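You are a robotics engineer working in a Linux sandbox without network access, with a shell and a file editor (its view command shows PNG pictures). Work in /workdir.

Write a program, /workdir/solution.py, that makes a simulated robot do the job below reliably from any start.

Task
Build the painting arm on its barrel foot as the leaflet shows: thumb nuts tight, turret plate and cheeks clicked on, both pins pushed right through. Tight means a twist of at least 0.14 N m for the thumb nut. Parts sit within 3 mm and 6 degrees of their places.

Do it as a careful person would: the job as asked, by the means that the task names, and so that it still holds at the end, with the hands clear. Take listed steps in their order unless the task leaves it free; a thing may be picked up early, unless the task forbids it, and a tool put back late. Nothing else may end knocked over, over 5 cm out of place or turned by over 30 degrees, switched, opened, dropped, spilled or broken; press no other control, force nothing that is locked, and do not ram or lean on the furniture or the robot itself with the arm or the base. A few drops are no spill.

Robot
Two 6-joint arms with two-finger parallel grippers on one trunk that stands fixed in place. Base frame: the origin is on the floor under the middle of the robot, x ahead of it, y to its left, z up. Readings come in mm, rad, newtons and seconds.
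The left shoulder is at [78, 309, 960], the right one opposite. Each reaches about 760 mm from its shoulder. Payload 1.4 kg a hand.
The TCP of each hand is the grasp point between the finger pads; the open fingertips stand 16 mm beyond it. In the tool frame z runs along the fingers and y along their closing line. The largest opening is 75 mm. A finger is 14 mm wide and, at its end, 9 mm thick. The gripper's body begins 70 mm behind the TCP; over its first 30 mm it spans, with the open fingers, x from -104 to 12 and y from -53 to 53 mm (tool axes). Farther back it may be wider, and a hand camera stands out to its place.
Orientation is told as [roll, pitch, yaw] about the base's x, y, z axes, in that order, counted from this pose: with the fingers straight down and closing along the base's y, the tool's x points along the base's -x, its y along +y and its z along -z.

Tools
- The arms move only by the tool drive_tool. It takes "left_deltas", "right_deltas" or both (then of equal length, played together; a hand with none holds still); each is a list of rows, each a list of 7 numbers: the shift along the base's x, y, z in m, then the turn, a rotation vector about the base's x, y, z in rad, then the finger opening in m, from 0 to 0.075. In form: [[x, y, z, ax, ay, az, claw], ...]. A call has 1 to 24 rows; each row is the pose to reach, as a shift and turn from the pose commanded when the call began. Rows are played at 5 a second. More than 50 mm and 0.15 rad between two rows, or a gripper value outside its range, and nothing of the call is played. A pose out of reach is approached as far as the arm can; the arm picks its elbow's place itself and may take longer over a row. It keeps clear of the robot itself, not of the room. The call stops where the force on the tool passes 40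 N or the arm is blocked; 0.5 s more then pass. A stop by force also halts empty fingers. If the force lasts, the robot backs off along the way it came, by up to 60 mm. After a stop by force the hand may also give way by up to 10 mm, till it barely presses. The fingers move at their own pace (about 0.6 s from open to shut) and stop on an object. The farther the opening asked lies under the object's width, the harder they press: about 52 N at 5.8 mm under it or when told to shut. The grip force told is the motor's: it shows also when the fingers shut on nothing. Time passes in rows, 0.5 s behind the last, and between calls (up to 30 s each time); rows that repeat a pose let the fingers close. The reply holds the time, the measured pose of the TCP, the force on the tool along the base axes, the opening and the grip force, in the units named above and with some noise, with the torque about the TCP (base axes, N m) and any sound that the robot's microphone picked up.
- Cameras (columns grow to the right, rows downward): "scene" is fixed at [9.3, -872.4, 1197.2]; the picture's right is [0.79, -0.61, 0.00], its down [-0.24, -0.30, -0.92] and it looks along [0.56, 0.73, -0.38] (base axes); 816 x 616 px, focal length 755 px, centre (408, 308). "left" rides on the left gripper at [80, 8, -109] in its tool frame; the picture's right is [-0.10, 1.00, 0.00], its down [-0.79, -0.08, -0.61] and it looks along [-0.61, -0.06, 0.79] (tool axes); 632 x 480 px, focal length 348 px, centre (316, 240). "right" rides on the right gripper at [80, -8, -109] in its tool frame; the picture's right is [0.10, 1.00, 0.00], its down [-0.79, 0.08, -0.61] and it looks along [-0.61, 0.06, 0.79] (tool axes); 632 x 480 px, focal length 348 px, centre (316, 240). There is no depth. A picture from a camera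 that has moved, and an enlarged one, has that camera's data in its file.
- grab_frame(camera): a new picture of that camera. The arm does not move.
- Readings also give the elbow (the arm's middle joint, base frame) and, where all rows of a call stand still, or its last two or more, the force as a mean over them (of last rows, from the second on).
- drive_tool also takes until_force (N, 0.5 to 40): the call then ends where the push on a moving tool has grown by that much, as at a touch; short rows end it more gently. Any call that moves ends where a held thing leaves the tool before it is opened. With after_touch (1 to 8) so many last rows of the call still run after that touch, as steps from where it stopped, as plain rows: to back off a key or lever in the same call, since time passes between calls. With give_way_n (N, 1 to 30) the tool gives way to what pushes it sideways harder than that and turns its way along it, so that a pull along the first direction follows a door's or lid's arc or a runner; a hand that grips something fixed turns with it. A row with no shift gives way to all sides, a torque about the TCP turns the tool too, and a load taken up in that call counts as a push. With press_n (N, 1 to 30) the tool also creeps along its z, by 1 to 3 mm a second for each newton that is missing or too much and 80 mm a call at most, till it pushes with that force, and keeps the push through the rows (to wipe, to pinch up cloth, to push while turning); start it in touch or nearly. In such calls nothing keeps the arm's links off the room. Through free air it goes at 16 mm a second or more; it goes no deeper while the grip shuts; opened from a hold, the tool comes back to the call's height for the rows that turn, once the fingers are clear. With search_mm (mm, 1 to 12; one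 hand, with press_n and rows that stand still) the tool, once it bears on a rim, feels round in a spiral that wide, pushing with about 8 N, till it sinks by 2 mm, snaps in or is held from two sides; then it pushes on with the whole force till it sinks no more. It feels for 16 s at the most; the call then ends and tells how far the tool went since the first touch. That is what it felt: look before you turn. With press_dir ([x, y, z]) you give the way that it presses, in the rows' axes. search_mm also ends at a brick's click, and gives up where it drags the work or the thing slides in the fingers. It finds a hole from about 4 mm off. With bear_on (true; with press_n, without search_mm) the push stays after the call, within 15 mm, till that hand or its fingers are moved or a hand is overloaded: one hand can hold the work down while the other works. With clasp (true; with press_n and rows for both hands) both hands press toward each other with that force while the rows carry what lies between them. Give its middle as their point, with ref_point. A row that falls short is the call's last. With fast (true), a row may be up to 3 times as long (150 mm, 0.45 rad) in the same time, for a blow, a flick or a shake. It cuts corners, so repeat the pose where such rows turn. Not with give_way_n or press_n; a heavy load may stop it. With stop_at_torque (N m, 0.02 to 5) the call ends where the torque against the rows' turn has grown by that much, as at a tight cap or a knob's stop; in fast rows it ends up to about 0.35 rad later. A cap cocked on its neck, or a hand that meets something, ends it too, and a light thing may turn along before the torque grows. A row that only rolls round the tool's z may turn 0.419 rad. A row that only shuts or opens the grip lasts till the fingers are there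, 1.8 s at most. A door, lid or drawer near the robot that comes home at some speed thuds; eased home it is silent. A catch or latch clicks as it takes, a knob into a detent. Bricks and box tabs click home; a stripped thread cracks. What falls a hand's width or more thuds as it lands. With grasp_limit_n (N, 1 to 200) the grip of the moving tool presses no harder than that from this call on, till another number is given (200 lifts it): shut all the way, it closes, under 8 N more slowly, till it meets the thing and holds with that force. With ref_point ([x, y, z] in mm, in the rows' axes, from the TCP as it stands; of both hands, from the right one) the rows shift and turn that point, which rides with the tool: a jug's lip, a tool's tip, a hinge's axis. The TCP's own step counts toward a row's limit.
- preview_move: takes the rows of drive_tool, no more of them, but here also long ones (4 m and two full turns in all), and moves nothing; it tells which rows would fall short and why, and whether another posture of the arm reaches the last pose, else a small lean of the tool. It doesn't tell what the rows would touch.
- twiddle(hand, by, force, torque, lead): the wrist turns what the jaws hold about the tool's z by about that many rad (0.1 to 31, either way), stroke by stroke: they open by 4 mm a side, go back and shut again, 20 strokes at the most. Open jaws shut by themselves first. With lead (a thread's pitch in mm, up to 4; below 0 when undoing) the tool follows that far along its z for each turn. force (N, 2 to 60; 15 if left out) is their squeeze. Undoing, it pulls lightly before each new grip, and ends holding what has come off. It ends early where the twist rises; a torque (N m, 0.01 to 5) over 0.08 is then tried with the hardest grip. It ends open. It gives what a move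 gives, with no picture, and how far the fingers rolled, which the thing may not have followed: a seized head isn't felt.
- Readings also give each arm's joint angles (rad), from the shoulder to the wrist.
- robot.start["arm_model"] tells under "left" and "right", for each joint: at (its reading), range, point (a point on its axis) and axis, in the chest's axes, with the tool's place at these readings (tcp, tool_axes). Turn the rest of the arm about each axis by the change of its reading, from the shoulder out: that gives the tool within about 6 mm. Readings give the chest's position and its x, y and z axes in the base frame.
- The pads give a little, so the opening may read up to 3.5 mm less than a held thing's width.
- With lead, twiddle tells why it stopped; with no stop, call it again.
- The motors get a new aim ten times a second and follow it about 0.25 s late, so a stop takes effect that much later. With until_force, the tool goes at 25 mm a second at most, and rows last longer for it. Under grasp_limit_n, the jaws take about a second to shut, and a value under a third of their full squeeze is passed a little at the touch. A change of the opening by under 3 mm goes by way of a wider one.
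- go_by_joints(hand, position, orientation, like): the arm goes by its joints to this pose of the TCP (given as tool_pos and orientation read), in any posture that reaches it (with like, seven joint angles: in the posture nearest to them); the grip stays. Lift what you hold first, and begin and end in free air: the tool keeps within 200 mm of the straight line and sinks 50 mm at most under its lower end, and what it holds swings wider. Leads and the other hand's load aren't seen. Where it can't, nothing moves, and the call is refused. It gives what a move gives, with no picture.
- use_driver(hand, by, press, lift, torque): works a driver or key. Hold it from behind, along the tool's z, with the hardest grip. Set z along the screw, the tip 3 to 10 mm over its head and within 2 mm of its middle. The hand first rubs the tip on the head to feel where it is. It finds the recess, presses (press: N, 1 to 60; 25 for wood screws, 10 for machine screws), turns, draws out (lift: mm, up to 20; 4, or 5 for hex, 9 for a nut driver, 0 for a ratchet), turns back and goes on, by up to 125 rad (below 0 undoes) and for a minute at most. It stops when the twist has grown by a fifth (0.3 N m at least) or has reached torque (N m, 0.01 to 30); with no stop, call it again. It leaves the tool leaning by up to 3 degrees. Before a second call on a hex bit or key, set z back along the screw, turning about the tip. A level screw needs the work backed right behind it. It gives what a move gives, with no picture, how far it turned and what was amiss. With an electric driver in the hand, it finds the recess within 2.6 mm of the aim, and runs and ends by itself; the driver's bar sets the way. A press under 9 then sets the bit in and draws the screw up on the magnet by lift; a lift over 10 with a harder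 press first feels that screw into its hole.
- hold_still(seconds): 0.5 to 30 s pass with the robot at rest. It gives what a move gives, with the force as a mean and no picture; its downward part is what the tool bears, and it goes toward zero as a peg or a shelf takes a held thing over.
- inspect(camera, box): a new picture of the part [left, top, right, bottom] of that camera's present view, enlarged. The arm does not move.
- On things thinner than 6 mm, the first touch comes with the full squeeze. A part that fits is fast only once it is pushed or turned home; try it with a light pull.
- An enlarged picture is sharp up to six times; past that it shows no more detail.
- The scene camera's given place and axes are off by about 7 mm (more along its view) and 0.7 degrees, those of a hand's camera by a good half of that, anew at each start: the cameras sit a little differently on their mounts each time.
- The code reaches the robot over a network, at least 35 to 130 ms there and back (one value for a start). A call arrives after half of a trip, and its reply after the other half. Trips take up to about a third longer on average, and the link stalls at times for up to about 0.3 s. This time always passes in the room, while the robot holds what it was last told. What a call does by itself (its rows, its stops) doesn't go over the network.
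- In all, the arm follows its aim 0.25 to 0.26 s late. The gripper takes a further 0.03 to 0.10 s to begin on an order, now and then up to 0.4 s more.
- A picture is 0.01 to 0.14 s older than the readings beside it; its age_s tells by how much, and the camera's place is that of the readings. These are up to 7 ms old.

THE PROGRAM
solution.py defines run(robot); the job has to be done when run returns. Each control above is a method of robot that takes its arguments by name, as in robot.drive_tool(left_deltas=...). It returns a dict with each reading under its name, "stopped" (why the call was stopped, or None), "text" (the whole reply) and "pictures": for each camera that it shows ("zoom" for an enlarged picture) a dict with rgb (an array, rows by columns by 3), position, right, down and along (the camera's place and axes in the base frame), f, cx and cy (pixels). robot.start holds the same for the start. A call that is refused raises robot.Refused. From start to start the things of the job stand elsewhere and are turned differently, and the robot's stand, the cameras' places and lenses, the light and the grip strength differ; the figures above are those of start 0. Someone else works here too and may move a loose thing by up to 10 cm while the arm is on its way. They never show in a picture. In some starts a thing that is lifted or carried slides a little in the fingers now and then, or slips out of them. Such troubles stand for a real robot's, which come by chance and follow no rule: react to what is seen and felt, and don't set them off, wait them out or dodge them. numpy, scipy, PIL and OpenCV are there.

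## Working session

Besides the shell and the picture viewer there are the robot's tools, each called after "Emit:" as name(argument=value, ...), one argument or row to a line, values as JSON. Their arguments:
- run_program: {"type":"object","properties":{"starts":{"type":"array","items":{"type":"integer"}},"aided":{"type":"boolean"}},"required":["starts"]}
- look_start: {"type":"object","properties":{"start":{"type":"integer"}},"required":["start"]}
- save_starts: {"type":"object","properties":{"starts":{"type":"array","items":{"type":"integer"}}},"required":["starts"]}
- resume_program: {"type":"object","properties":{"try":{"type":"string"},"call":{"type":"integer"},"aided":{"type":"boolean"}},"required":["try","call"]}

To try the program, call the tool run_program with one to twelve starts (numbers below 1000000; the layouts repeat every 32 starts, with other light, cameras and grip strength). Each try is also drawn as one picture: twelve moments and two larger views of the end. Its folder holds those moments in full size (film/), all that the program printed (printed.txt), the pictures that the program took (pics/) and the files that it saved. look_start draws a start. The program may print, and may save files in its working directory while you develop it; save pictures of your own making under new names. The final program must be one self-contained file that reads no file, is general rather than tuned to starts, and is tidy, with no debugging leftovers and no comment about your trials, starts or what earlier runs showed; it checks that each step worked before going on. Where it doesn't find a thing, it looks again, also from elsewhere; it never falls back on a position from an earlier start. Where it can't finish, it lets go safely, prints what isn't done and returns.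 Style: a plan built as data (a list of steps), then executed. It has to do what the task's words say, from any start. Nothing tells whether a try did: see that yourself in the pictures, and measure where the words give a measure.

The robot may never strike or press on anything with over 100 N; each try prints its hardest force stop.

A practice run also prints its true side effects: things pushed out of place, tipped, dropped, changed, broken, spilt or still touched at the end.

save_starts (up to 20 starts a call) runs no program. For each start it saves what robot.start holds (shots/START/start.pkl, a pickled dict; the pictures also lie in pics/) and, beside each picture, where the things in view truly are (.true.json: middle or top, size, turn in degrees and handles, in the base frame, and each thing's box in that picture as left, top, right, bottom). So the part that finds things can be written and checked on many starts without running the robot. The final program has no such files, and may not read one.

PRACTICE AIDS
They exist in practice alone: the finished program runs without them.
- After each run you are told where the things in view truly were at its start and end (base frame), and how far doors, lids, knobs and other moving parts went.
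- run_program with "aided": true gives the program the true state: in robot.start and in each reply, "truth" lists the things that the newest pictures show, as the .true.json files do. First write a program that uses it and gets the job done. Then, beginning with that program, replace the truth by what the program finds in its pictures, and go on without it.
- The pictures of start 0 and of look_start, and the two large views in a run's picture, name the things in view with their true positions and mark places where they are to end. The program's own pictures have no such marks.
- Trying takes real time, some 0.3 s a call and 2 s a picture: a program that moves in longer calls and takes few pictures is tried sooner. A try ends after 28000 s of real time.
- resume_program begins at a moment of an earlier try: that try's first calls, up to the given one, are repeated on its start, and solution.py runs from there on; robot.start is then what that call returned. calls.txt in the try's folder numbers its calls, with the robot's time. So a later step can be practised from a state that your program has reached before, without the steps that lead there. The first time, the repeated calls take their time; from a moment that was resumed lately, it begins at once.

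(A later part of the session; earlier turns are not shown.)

View /workdir/view/a.png

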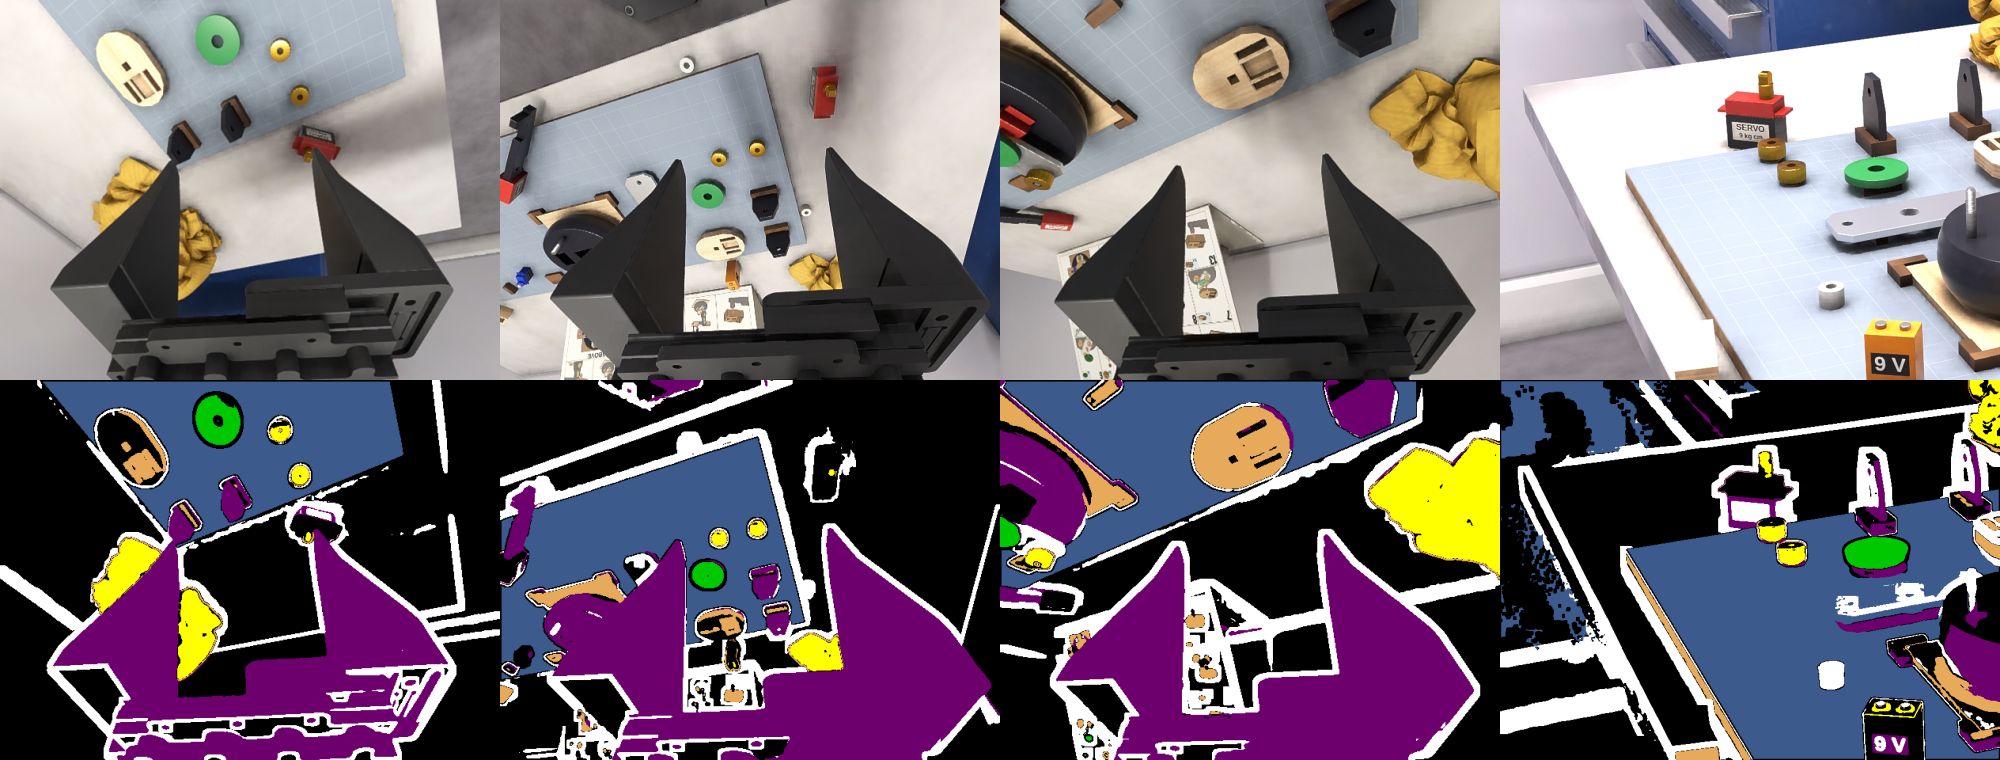

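```bash
cd /workdir; cat src/00_geom.py src/10_shapes.py; cat dev/ed.py
```

```text
import contextlib
import copy
import functools
import itertools
from dataclasses import dataclass, field

import cv2
import numpy as np
from scipy import ndimage
from scipy.linalg import block_diag
from scipy.spatial import ConvexHull, cKDTree
from scipy.spatial.transform import Rotation

# ---------------------------------------------------------------- poses (mm, rad)

EX, EY, EZ = np.eye(3)
DEG = np.pi / 180
norm = np.linalg.norm


def vec(*values):
    return np.array(values, float)


def unit(v):
    return np.asarray(v, float) / np.maximum(norm(v, axis=-1, keepdims=True), 1e-9)


def rot(v):
    return cv2.Rodrigues(np.asarray(v, float))[0]


def rotvec(R):
    return Rotation.from_matrix(R).as_rotvec()


def rx(a):
    c, s = np.cos(a), np.sin(a)
    return np.array([[1, 0, 0], [0, c, -s], [0, s, c]])


def ry(a):
    c, s = np.cos(a), np.sin(a)
    return np.array([[c, 0, s], [0, 1, 0], [-s, 0, c]])


def rz(a):
    c, s = np.cos(a), np.sin(a)
    return np.array([[c, -s, 0], [s, c, 0], [0, 0, 1]])


def pose(p=(0, 0, 0), R=None):
    T = np.eye(4)
    T[:3, 3] = p
    if R is not None:
        T[:3, :3] = R
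    return T


def inv(T):
    return pose(-T[:3, :3].T @ T[:3, 3], T[:3, :3].T)


def put(T, points):
    return np.asarray(points, float) @ T[:3, :3].T + T[:3, 3]


def shifted(T, shift):
    T = T.copy()
    T[..., :3, 3] += shift
    return T


def backed(T, distance):
    """Tool poses drawn back along their fingers."""
    return shifted(T, -distance * T[..., :3, 2])


def nudged(T, step, pivot=None):
    """T turned by step[3:] about the pivot (its own origin if none), then shifted by step[:3]."""
    pivot = T[:3, 3] if pivot is None else pivot
    R = rot(step[3:])
    return pose(pivot + R @ (T[:3, 3] - pivot) + step[:3], R @ T[:3, :3])


def gap(A, B):
    """The shift and turn that lead from pose A to pose B."""
    return np.r_[B[:3, 3] - A[:3, 3], rotvec(B[:3, :3] @ A[:3, :3].T)]


def halfway(A, B):
    return nudged(A, gap(A, B) / 2)


def angle(a, b):
    return np.arccos(np.clip(unit(a) @ unit(b), -1, 1))


def aligning(a, b):
    """The least turn that brings direction a onto direction b."""
    return rot(unit(np.cross(a, b)) * angle(a, b))


def spread(shift, turn, R=None):
    """Covariance of a pose from its deviations in mm and degrees, along the axes R."""
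    C = np.diag(np.r_[np.broadcast_to(shift, 3), np.broadcast_to(turn, 3) * DEG] ** 2)
    A = np.kron(np.eye(2), np.eye(3) if R is None else R)
    return A @ C @ A.T


def levered(cov, lever):
    """The covariance of a pose, taken about a point that lies so far from the one it refers to."""
    A = np.block([[np.eye(3), np.cross(np.eye(3), lever).T], [np.zeros((3, 3)), np.eye(3)]])
    return A @ cov @ A.T


# ---------------------------------------------------------------- shapes

def rect(u0, u1, v0, v1):
    return [(u0, v0), (u1, v0), (u1, v1), (u0, v1)]


def circle(u, v, r, n=24, phase=0.0):
    a = phase + np.arange(n) * 2 * np.pi / n
    r = r * 2 / (1 + np.cos(np.pi / n)) if n > 16 else r
    return np.c_[u + r * np.cos(a), v + r * np.sin(a)]


def layer(outline, at, axis=2):
    """A flat outline set across the given axis."""
    return np.insert(np.asarray(outline, float), axis, at, axis=1)


def prism(outline, lo, hi, axis=2):
    return np.r_[layer(outline, lo, axis), layer(outline, hi, axis)]


def box(x0, x1, y0, y1, z0, z1):
    return prism(rect(x0, x1, y0, y1), z0, z1)


def turned(u, v, profile, axis=2, n=24):
    """A round body from (radius, height) pairs."""
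    return np.vstack([layer(circle(u, v, r, n, np.pi / n), at, axis) for r, at in profile])


def mark(outline, at, axis=2, side=1, weight=1.0):
    """A line on a flat face: the rim of a hole or a label."""
    return layer(outline, at, axis), side * np.eye(3)[axis], weight


class Solid:
    """A convex body."""

    def __init__(self, points):
        hull = ConvexHull(points)
        self.corners = points[hull.vertices]
        planes = hull.equations[np.unique(hull.equations.round(4) + 0.0, axis=0, return_index=True)[1]]
        self.normals, self.offsets = planes[:, :3], planes[:, 3]
        self.centre = (points.min(0) + points.max(0)) / 2
        self.radius = norm(points - self.centre, axis=1).max()
        self.edges = []
        for i, neighbours in enumerate(hull.neighbors):
            for k, j in enumerate(neighbours):
                n1, n2 = hull.equations[i, :3], hull.equations[j, :3]
                if i < j and n1 @ n2 < 0.99995:
                    self.edges.append((*points[np.delete(hull.simplices[i], k)], n1, n2))

    def distance(self, points):
        """How far the points lie outside, at least (negative inside)."""
        return (points @ self.normals.T + self.offsets).max(-1)

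    def hides(self, eye, points, swell):
        """Which of the lines of sight from the eye to the points pass through it."""
        rays = points - eye
        along = np.clip(rays @ (self.centre - eye) / (rays * rays).sum(1), 0, 1)
        hidden = norm(eye + along[:, None] * rays - self.centre, axis=1) < self.radius + max(swell, 0)
        if hidden.any():
            rate = rays[hidden] @ self.normals.T
            rate[np.abs(rate) < 1e-9] = 1e-9
            t = -(self.normals @ eye + self.offsets - swell) / rate
            enter = np.where(rate < 0, t, 0).max(1).clip(0)
            hidden[hidden] = enter < np.minimum(np.where(rate > 0, t, 1).min(1), 1)
        return hidden


class Shape:
    """Convex bodies and the lines on them, sampled as points along the edges that a camera may see."""

    def __init__(self, bodies, marks=(), step=1.0):
        self.solids = [Solid(np.asarray(b, float)) for b in bodies]
        self.corners = np.vstack([s.corners for s in self.solids])
        self.centre = (self.corners.min(0) + self.corners.max(0)) / 2
        self.radius = norm(self.corners - self.centre, axis=1).max()
        lines = [(*e, k, 1.0) for k, s in enumerate(self.solids) for e in s.edges]
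        lines += [(a, b, n, n, -1, w) for loop, n, w in marks for a, b in zip(loop, np.roll(loop, 1, 0))]
        a, b, n1, n2, owner, weight = (np.array(column) for column in zip(*lines))
        count = np.maximum(np.round(norm(b - a, axis=1) / step), 1).astype(int)
        line = np.repeat(np.arange(len(a)), count)
        share = np.concatenate([(np.arange(n) + 0.5) / n for n in count])
        points = a[line] + share[:, None] * (b - a)[line]
        keep = ~self.seams(points, n1[line], n2[line], owner[line])
        line = line[keep]
        self.points, self.tangents, self.weights = points[keep], unit(b - a)[line], weight[line]
        self.n1, self.n2 = n1[line], n2[line]
        self.smooth = ((n1 * n2).sum(1) > 0.9)[line] & (owner[line] >= 0)
        self.hull = self.corners[ConvexHull(self.corners).vertices]

    def seams(self, points, n1, n2, owner):
        """Which edge points are buried in, or flush with, another of the bodies."""
        def inside(direction):
            found = np.zeros(len(points), bool)
            for k, solid in enumerate(self.solids):
                found |= (solid.distance(points + 0.2 * direction) < 0) & (owner != k)
            return found

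        cos = (n1 * n2).sum(1, keepdims=True)
        t1, t2 = unit(cos * n1 - n2), unit(cos * n2 - n1)
        buried = inside(t1 + 0.4 * n1) & inside(t2 + 0.4 * n2)
        flush = [inside(-t - 0.4 * n) & ~inside(-t + 0.4 * n) for t, n in ((t1, n1), (t2, n2))]
        return (buried | flush[0] | flush[1]) & (owner >= 0)

    def distance(self, points):
        return np.min([solid.distance(points) for solid in self.solids], 0)

    @functools.cache
    def cover(self, step):
        """Points all over its surface, about a step apart."""
        clouds = [self.points]
        for solid in self.solids:
            lows, highs = solid.corners.min(0), solid.corners.max(0)
            ticks = [np.linspace(a, b, int((b - a) / step) + 2) for a, b in zip(lows, highs)]
            lattice = np.stack(np.meshgrid(*ticks), -1).reshape(-1, 3)
            heights = lattice @ solid.normals.T + solid.offsets
            clouds.append(lattice - heights.max(1, keepdims=True) * solid.normals[heights.argmax(1)])
        points = np.vstack(clouds)
        points = points[np.abs(self.distance(points)) < 0.3]
        return np.r_[self.hull, points[np.unique(np.round(points / step), axis=0, return_index=True)[1]]]


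def placed(bodies, swell=-0.06):
    """The convex pieces of (shape, pose) bodies, as obstacles to sight: (solid, pose into its frame, swell)."""
    return [(solid, back, swell) for shape, T in bodies for back in [inv(T)] for solid in shape.solids]


def before(obstacles, eye, centre, radius):
    """Those obstacles that may hide some of a ball from the eye."""
    if not obstacles:
        return []
    backs, middles, radii = (np.array(column) for column in zip(*[(b, s.centre, s.radius) for s, b, _ in obstacles]))
    middles = np.einsum("kji,kj->ki", backs[:, :3, :3], middles - backs[:, :3, 3])
    along = np.clip((middles - eye) @ (centre - eye) / norm(centre - eye) ** 2, 0, 1)
    near = norm(eye + along[:, None] * (centre - eye) - middles, axis=1) < radii + along * radius + 2
    return [o for o in itertools.compress(obstacles, near) if o[0].hides(put(o[1], eye), put(o[1], [centre]), radius)[0]]


def hidden_by(obstacles, eye, points):
    hidden = np.zeros(len(points), bool)
    for solid, back, swell in obstacles:
        hidden |= solid.hides(put(back, eye), put(back, points), swell)
    return hidden


def sub(f,a,b,n=1):
    import glob;f=glob.glob('/workdir/src/'+f+'*')[0]
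    s=open(f).read();assert s.count(a)==n,(f,a,s.count(a));open(f,'w').write(s.replace(a,b))
def between(f,a,z,b):
    """Replaces from the start of a up to the start of z (None: the end)."""
    import glob;f=glob.glob('/workdir/src/'+f+'*')[0]
    s=open(f).read();assert s.count(a)==1,(f,a,s.count(a));i=s.index(a);j=len(s) if z is None else s.index(z,i+1);open(f,'w').write(s[:i]+b+s[j:])
```

```bash
cd /workdir; wc -l src/*.py; cat src/00_geom.py src/10_shapes.py
```

```text
   116 src/00_geom.py
   147 src/10_shapes.py
   223 src/20_kit.py
   210 src/25_arm.py
   220 src/30_vision.py
   131 src/35_locate.py
   128 src/40_room.py
   201 src/45_find.py
   316 src/50_grasp.py
    51 src/55_plan.py
   264 src/60_bench.py
   118 src/65_scout.py
   628 src/70_build.py
  2753 total
import contextlib
import copy
import functools
import itertools
from dataclasses import dataclass, field

import cv2
import numpy as np
from scipy import ndimage
from scipy.linalg import block_diag
from scipy.spatial import ConvexHull, cKDTree
from scipy.spatial.transform import Rotation

# ---------------------------------------------------------------- poses (mm, rad)

EX, EY, EZ = np.eye(3)
DEG = np.pi / 180
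norm = np.linalg.norm


def vec(*values):
    return np.array(values, float)


def unit(v):
    return np.asarray(v, float) / np.maximum(norm(v, axis=-1, keepdims=True), 1e-9)


def rot(v):
    return cv2.Rodrigues(np.asarray(v, float))[0]


def rotvec(R):
    return Rotation.from_matrix(R).as_rotvec()


def rx(a):
    c, s = np.cos(a), np.sin(a)
    return np.array([[1, 0, 0], [0, c, -s], [0, s, c]])


def ry(a):
    c, s = np.cos(a), np.sin(a)
    return np.array([[c, 0, s], [0, 1, 0], [-s, 0, c]])


def rz(a):
    c, s = np.cos(a), np.sin(a)
    return np.array([[c, -s, 0], [s, c, 0], [0, 0, 1]])


def pose(p=(0, 0, 0), R=None):
    T = np.eye(4)
    T[:3, 3] = p
    if R is not None:
        T[:3, :3] = R
    return T


def inv(T):
    return pose(-T[:3, :3].T @ T[:3, 3], T[:3, :3].T)


def put(T, points):
    return np.asarray(points, float) @ T[:3, :3].T + T[:3, 3]


def shifted(T, shift):
    T = T.copy()
    T[..., :3, 3] += shift
    return T


def backed(T, distance):
    """Tool poses drawn back along their fingers."""
    return shifted(T, -distance * T[..., :3, 2])


def nudged(T, step, pivot=None):
    """T turned by step[3:] about the pivot (its own origin if none), then shifted by step[:3]."""
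    pivot = T[:3, 3] if pivot is None else pivot
    R = rot(step[3:])
    return pose(pivot + R @ (T[:3, 3] - pivot) + step[:3], R @ T[:3, :3])


def gap(A, B):
    """The shift and turn that lead from pose A to pose B."""
    return np.r_[B[:3, 3] - A[:3, 3], rotvec(B[:3, :3] @ A[:3, :3].T)]


def halfway(A, B):
    return nudged(A, gap(A, B) / 2)


def angle(a, b):
    return np.arccos(np.clip(unit(a) @ unit(b), -1, 1))


def aligning(a, b):
    """The least turn that brings direction a onto direction b."""
    return rot(unit(np.cross(a, b)) * angle(a, b))


def spread(shift, turn, R=None):
    """Covariance of a pose from its deviations in mm and degrees, along the axes R."""
    C = np.diag(np.r_[np.broadcast_to(shift, 3), np.broadcast_to(turn, 3) * DEG] ** 2)
    A = np.kron(np.eye(2), np.eye(3) if R is None else R)
    return A @ C @ A.T


def levered(cov, lever):
    """The covariance of a pose, taken about a point that lies so far from the one it refers to."""
    A = np.block([[np.eye(3), np.cross(np.eye(3), lever).T], [np.zeros((3, 3)), np.eye(3)]])
    return A @ cov @ A.T


# ---------------------------------------------------------------- shapes

def rect(u0, u1, v0, v1):
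    return [(u0, v0), (u1, v0), (u1, v1), (u0, v1)]


def circle(u, v, r, n=24, phase=0.0):
    a = phase + np.arange(n) * 2 * np.pi / n
    r = r * 2 / (1 + np.cos(np.pi / n)) if n > 16 else r
    return np.c_[u + r * np.cos(a), v + r * np.sin(a)]


def layer(outline, at, axis=2):
    """A flat outline set across the given axis."""
    return np.insert(np.asarray(outline, float), axis, at, axis=1)


def prism(outline, lo, hi, axis=2):
    return np.r_[layer(outline, lo, axis), layer(outline, hi, axis)]


def box(x0, x1, y0, y1, z0, z1):
    return prism(rect(x0, x1, y0, y1), z0, z1)


def turned(u, v, profile, axis=2, n=24):
    """A round body from (radius, height) pairs."""
    return np.vstack([layer(circle(u, v, r, n, np.pi / n), at, axis) for r, at in profile])


def mark(outline, at, axis=2, side=1, weight=1.0):
    """A line on a flat face: the rim of a hole or a label."""
    return layer(outline, at, axis), side * np.eye(3)[axis], weight


class Solid:
    """A convex body."""

    def __init__(self, points):
        hull = ConvexHull(points)
        self.corners = points[hull.vertices]
        planes = hull.equations[np.unique(hull.equations.round(4) + 0.0, axis=0, return_index=True)[1]]
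        self.normals, self.offsets = planes[:, :3], planes[:, 3]
        self.centre = (points.min(0) + points.max(0)) / 2
        self.radius = norm(points - self.centre, axis=1).max()
        self.edges = []
        for i, neighbours in enumerate(hull.neighbors):
            for k, j in enumerate(neighbours):
                n1, n2 = hull.equations[i, :3], hull.equations[j, :3]
                if i < j and n1 @ n2 < 0.99995:
                    self.edges.append((*points[np.delete(hull.simplices[i], k)], n1, n2))

    def distance(self, points):
        """How far the points lie outside, at least (negative inside)."""
        return (points @ self.normals.T + self.offsets).max(-1)

    def hides(self, eye, points, swell):
        """Which of the lines of sight from the eye to the points pass through it."""
        rays = points - eye
        along = np.clip(rays @ (self.centre - eye) / (rays * rays).sum(1), 0, 1)
        hidden = norm(eye + along[:, None] * rays - self.centre, axis=1) < self.radius + max(swell, 0)
        if hidden.any():
            rate = rays[hidden] @ self.normals.T
            rate[np.abs(rate) < 1e-9] = 1e-9
            t = -(self.normals @ eye + self.offsets - swell) / rate
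            enter = np.where(rate < 0, t, 0).max(1).clip(0)
            hidden[hidden] = enter < np.minimum(np.where(rate > 0, t, 1).min(1), 1)
        return hidden


class Shape:
    """Convex bodies and the lines on them, sampled as points along the edges that a camera may see."""

    def __init__(self, bodies, marks=(), step=1.0):
        self.solids = [Solid(np.asarray(b, float)) for b in bodies]
        self.corners = np.vstack([s.corners for s in self.solids])
        self.centre = (self.corners.min(0) + self.corners.max(0)) / 2
        self.radius = norm(self.corners - self.centre, axis=1).max()
        lines = [(*e, k, 1.0) for k, s in enumerate(self.solids) for e in s.edges]
        lines += [(a, b, n, n, -1, w) for loop, n, w in marks for a, b in zip(loop, np.roll(loop, 1, 0))]
        a, b, n1, n2, owner, weight = (np.array(column) for column in zip(*lines))
        count = np.maximum(np.round(norm(b - a, axis=1) / step), 1).astype(int)
        line = np.repeat(np.arange(len(a)), count)
        share = np.concatenate([(np.arange(n) + 0.5) / n for n in count])
        points = a[line] + share[:, None] * (b - a)[line]
        keep = ~self.seams(points, n1[line], n2[line], owner[line])
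        line = line[keep]
        self.points, self.tangents, self.weights = points[keep], unit(b - a)[line], weight[line]
        self.n1, self.n2 = n1[line], n2[line]
        self.smooth = ((n1 * n2).sum(1) > 0.9)[line] & (owner[line] >= 0)
        self.hull = self.corners[ConvexHull(self.corners).vertices]

    def seams(self, points, n1, n2, owner):
        """Which edge points are buried in, or flush with, another of the bodies."""
        def inside(direction):
            found = np.zeros(len(points), bool)
            for k, solid in enumerate(self.solids):
                found |= (solid.distance(points + 0.2 * direction) < 0) & (owner != k)
            return found

        cos = (n1 * n2).sum(1, keepdims=True)
        t1, t2 = unit(cos * n1 - n2), unit(cos * n2 - n1)
        buried = inside(t1 + 0.4 * n1) & inside(t2 + 0.4 * n2)
        flush = [inside(-t - 0.4 * n) & ~inside(-t + 0.4 * n) for t, n in ((t1, n1), (t2, n2))]
        return (buried | flush[0] | flush[1]) & (owner >= 0)

    def distance(self, points):
        return np.min([solid.distance(points) for solid in self.solids], 0)

    @functools.cache
    def cover(self, step):
        """Points all over its surface, about a step apart."""
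        clouds = [self.points]
        for solid in self.solids:
            lows, highs = solid.corners.min(0), solid.corners.max(0)
            ticks = [np.linspace(a, b, int((b - a) / step) + 2) for a, b in zip(lows, highs)]
            lattice = np.stack(np.meshgrid(*ticks), -1).reshape(-1, 3)
            heights = lattice @ solid.normals.T + solid.offsets
            clouds.append(lattice - heights.max(1, keepdims=True) * solid.normals[heights.argmax(1)])
        points = np.vstack(clouds)
        points = points[np.abs(self.distance(points)) < 0.3]
        return np.r_[self.hull, points[np.unique(np.round(points / step), axis=0, return_index=True)[1]]]


def placed(bodies, swell=-0.06):
    """The convex pieces of (shape, pose) bodies, as obstacles to sight: (solid, pose into its frame, swell)."""
    return [(solid, back, swell) for shape, T in bodies for back in [inv(T)] for solid in shape.solids]


def before(obstacles, eye, centre, radius):
    """Those obstacles that may hide some of a ball from the eye."""
    if not obstacles:
        return []
    backs, middles, radii = (np.array(column) for column in zip(*[(b, s.centre, s.radius) for s, b, _ in obstacles]))
    middles = np.einsum("kji,kj->ki", backs[:, :3, :3], middles - backs[:, :3, 3])
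    along = np.clip((middles - eye) @ (centre - eye) / norm(centre - eye) ** 2, 0, 1)
    near = norm(eye + along[:, None] * (centre - eye) - middles, axis=1) < radii + along * radius + 2
    return [o for o in itertools.compress(obstacles, near) if o[0].hides(put(o[1], eye), put(o[1], [centre]), radius)[0]]


def hidden_by(obstacles, eye, points):
    hidden = np.zeros(len(points), bool)
    for solid, back, swell in obstacles:
        hidden |= solid.hides(put(back, eye), put(back, points), swell)
    return hidden
```

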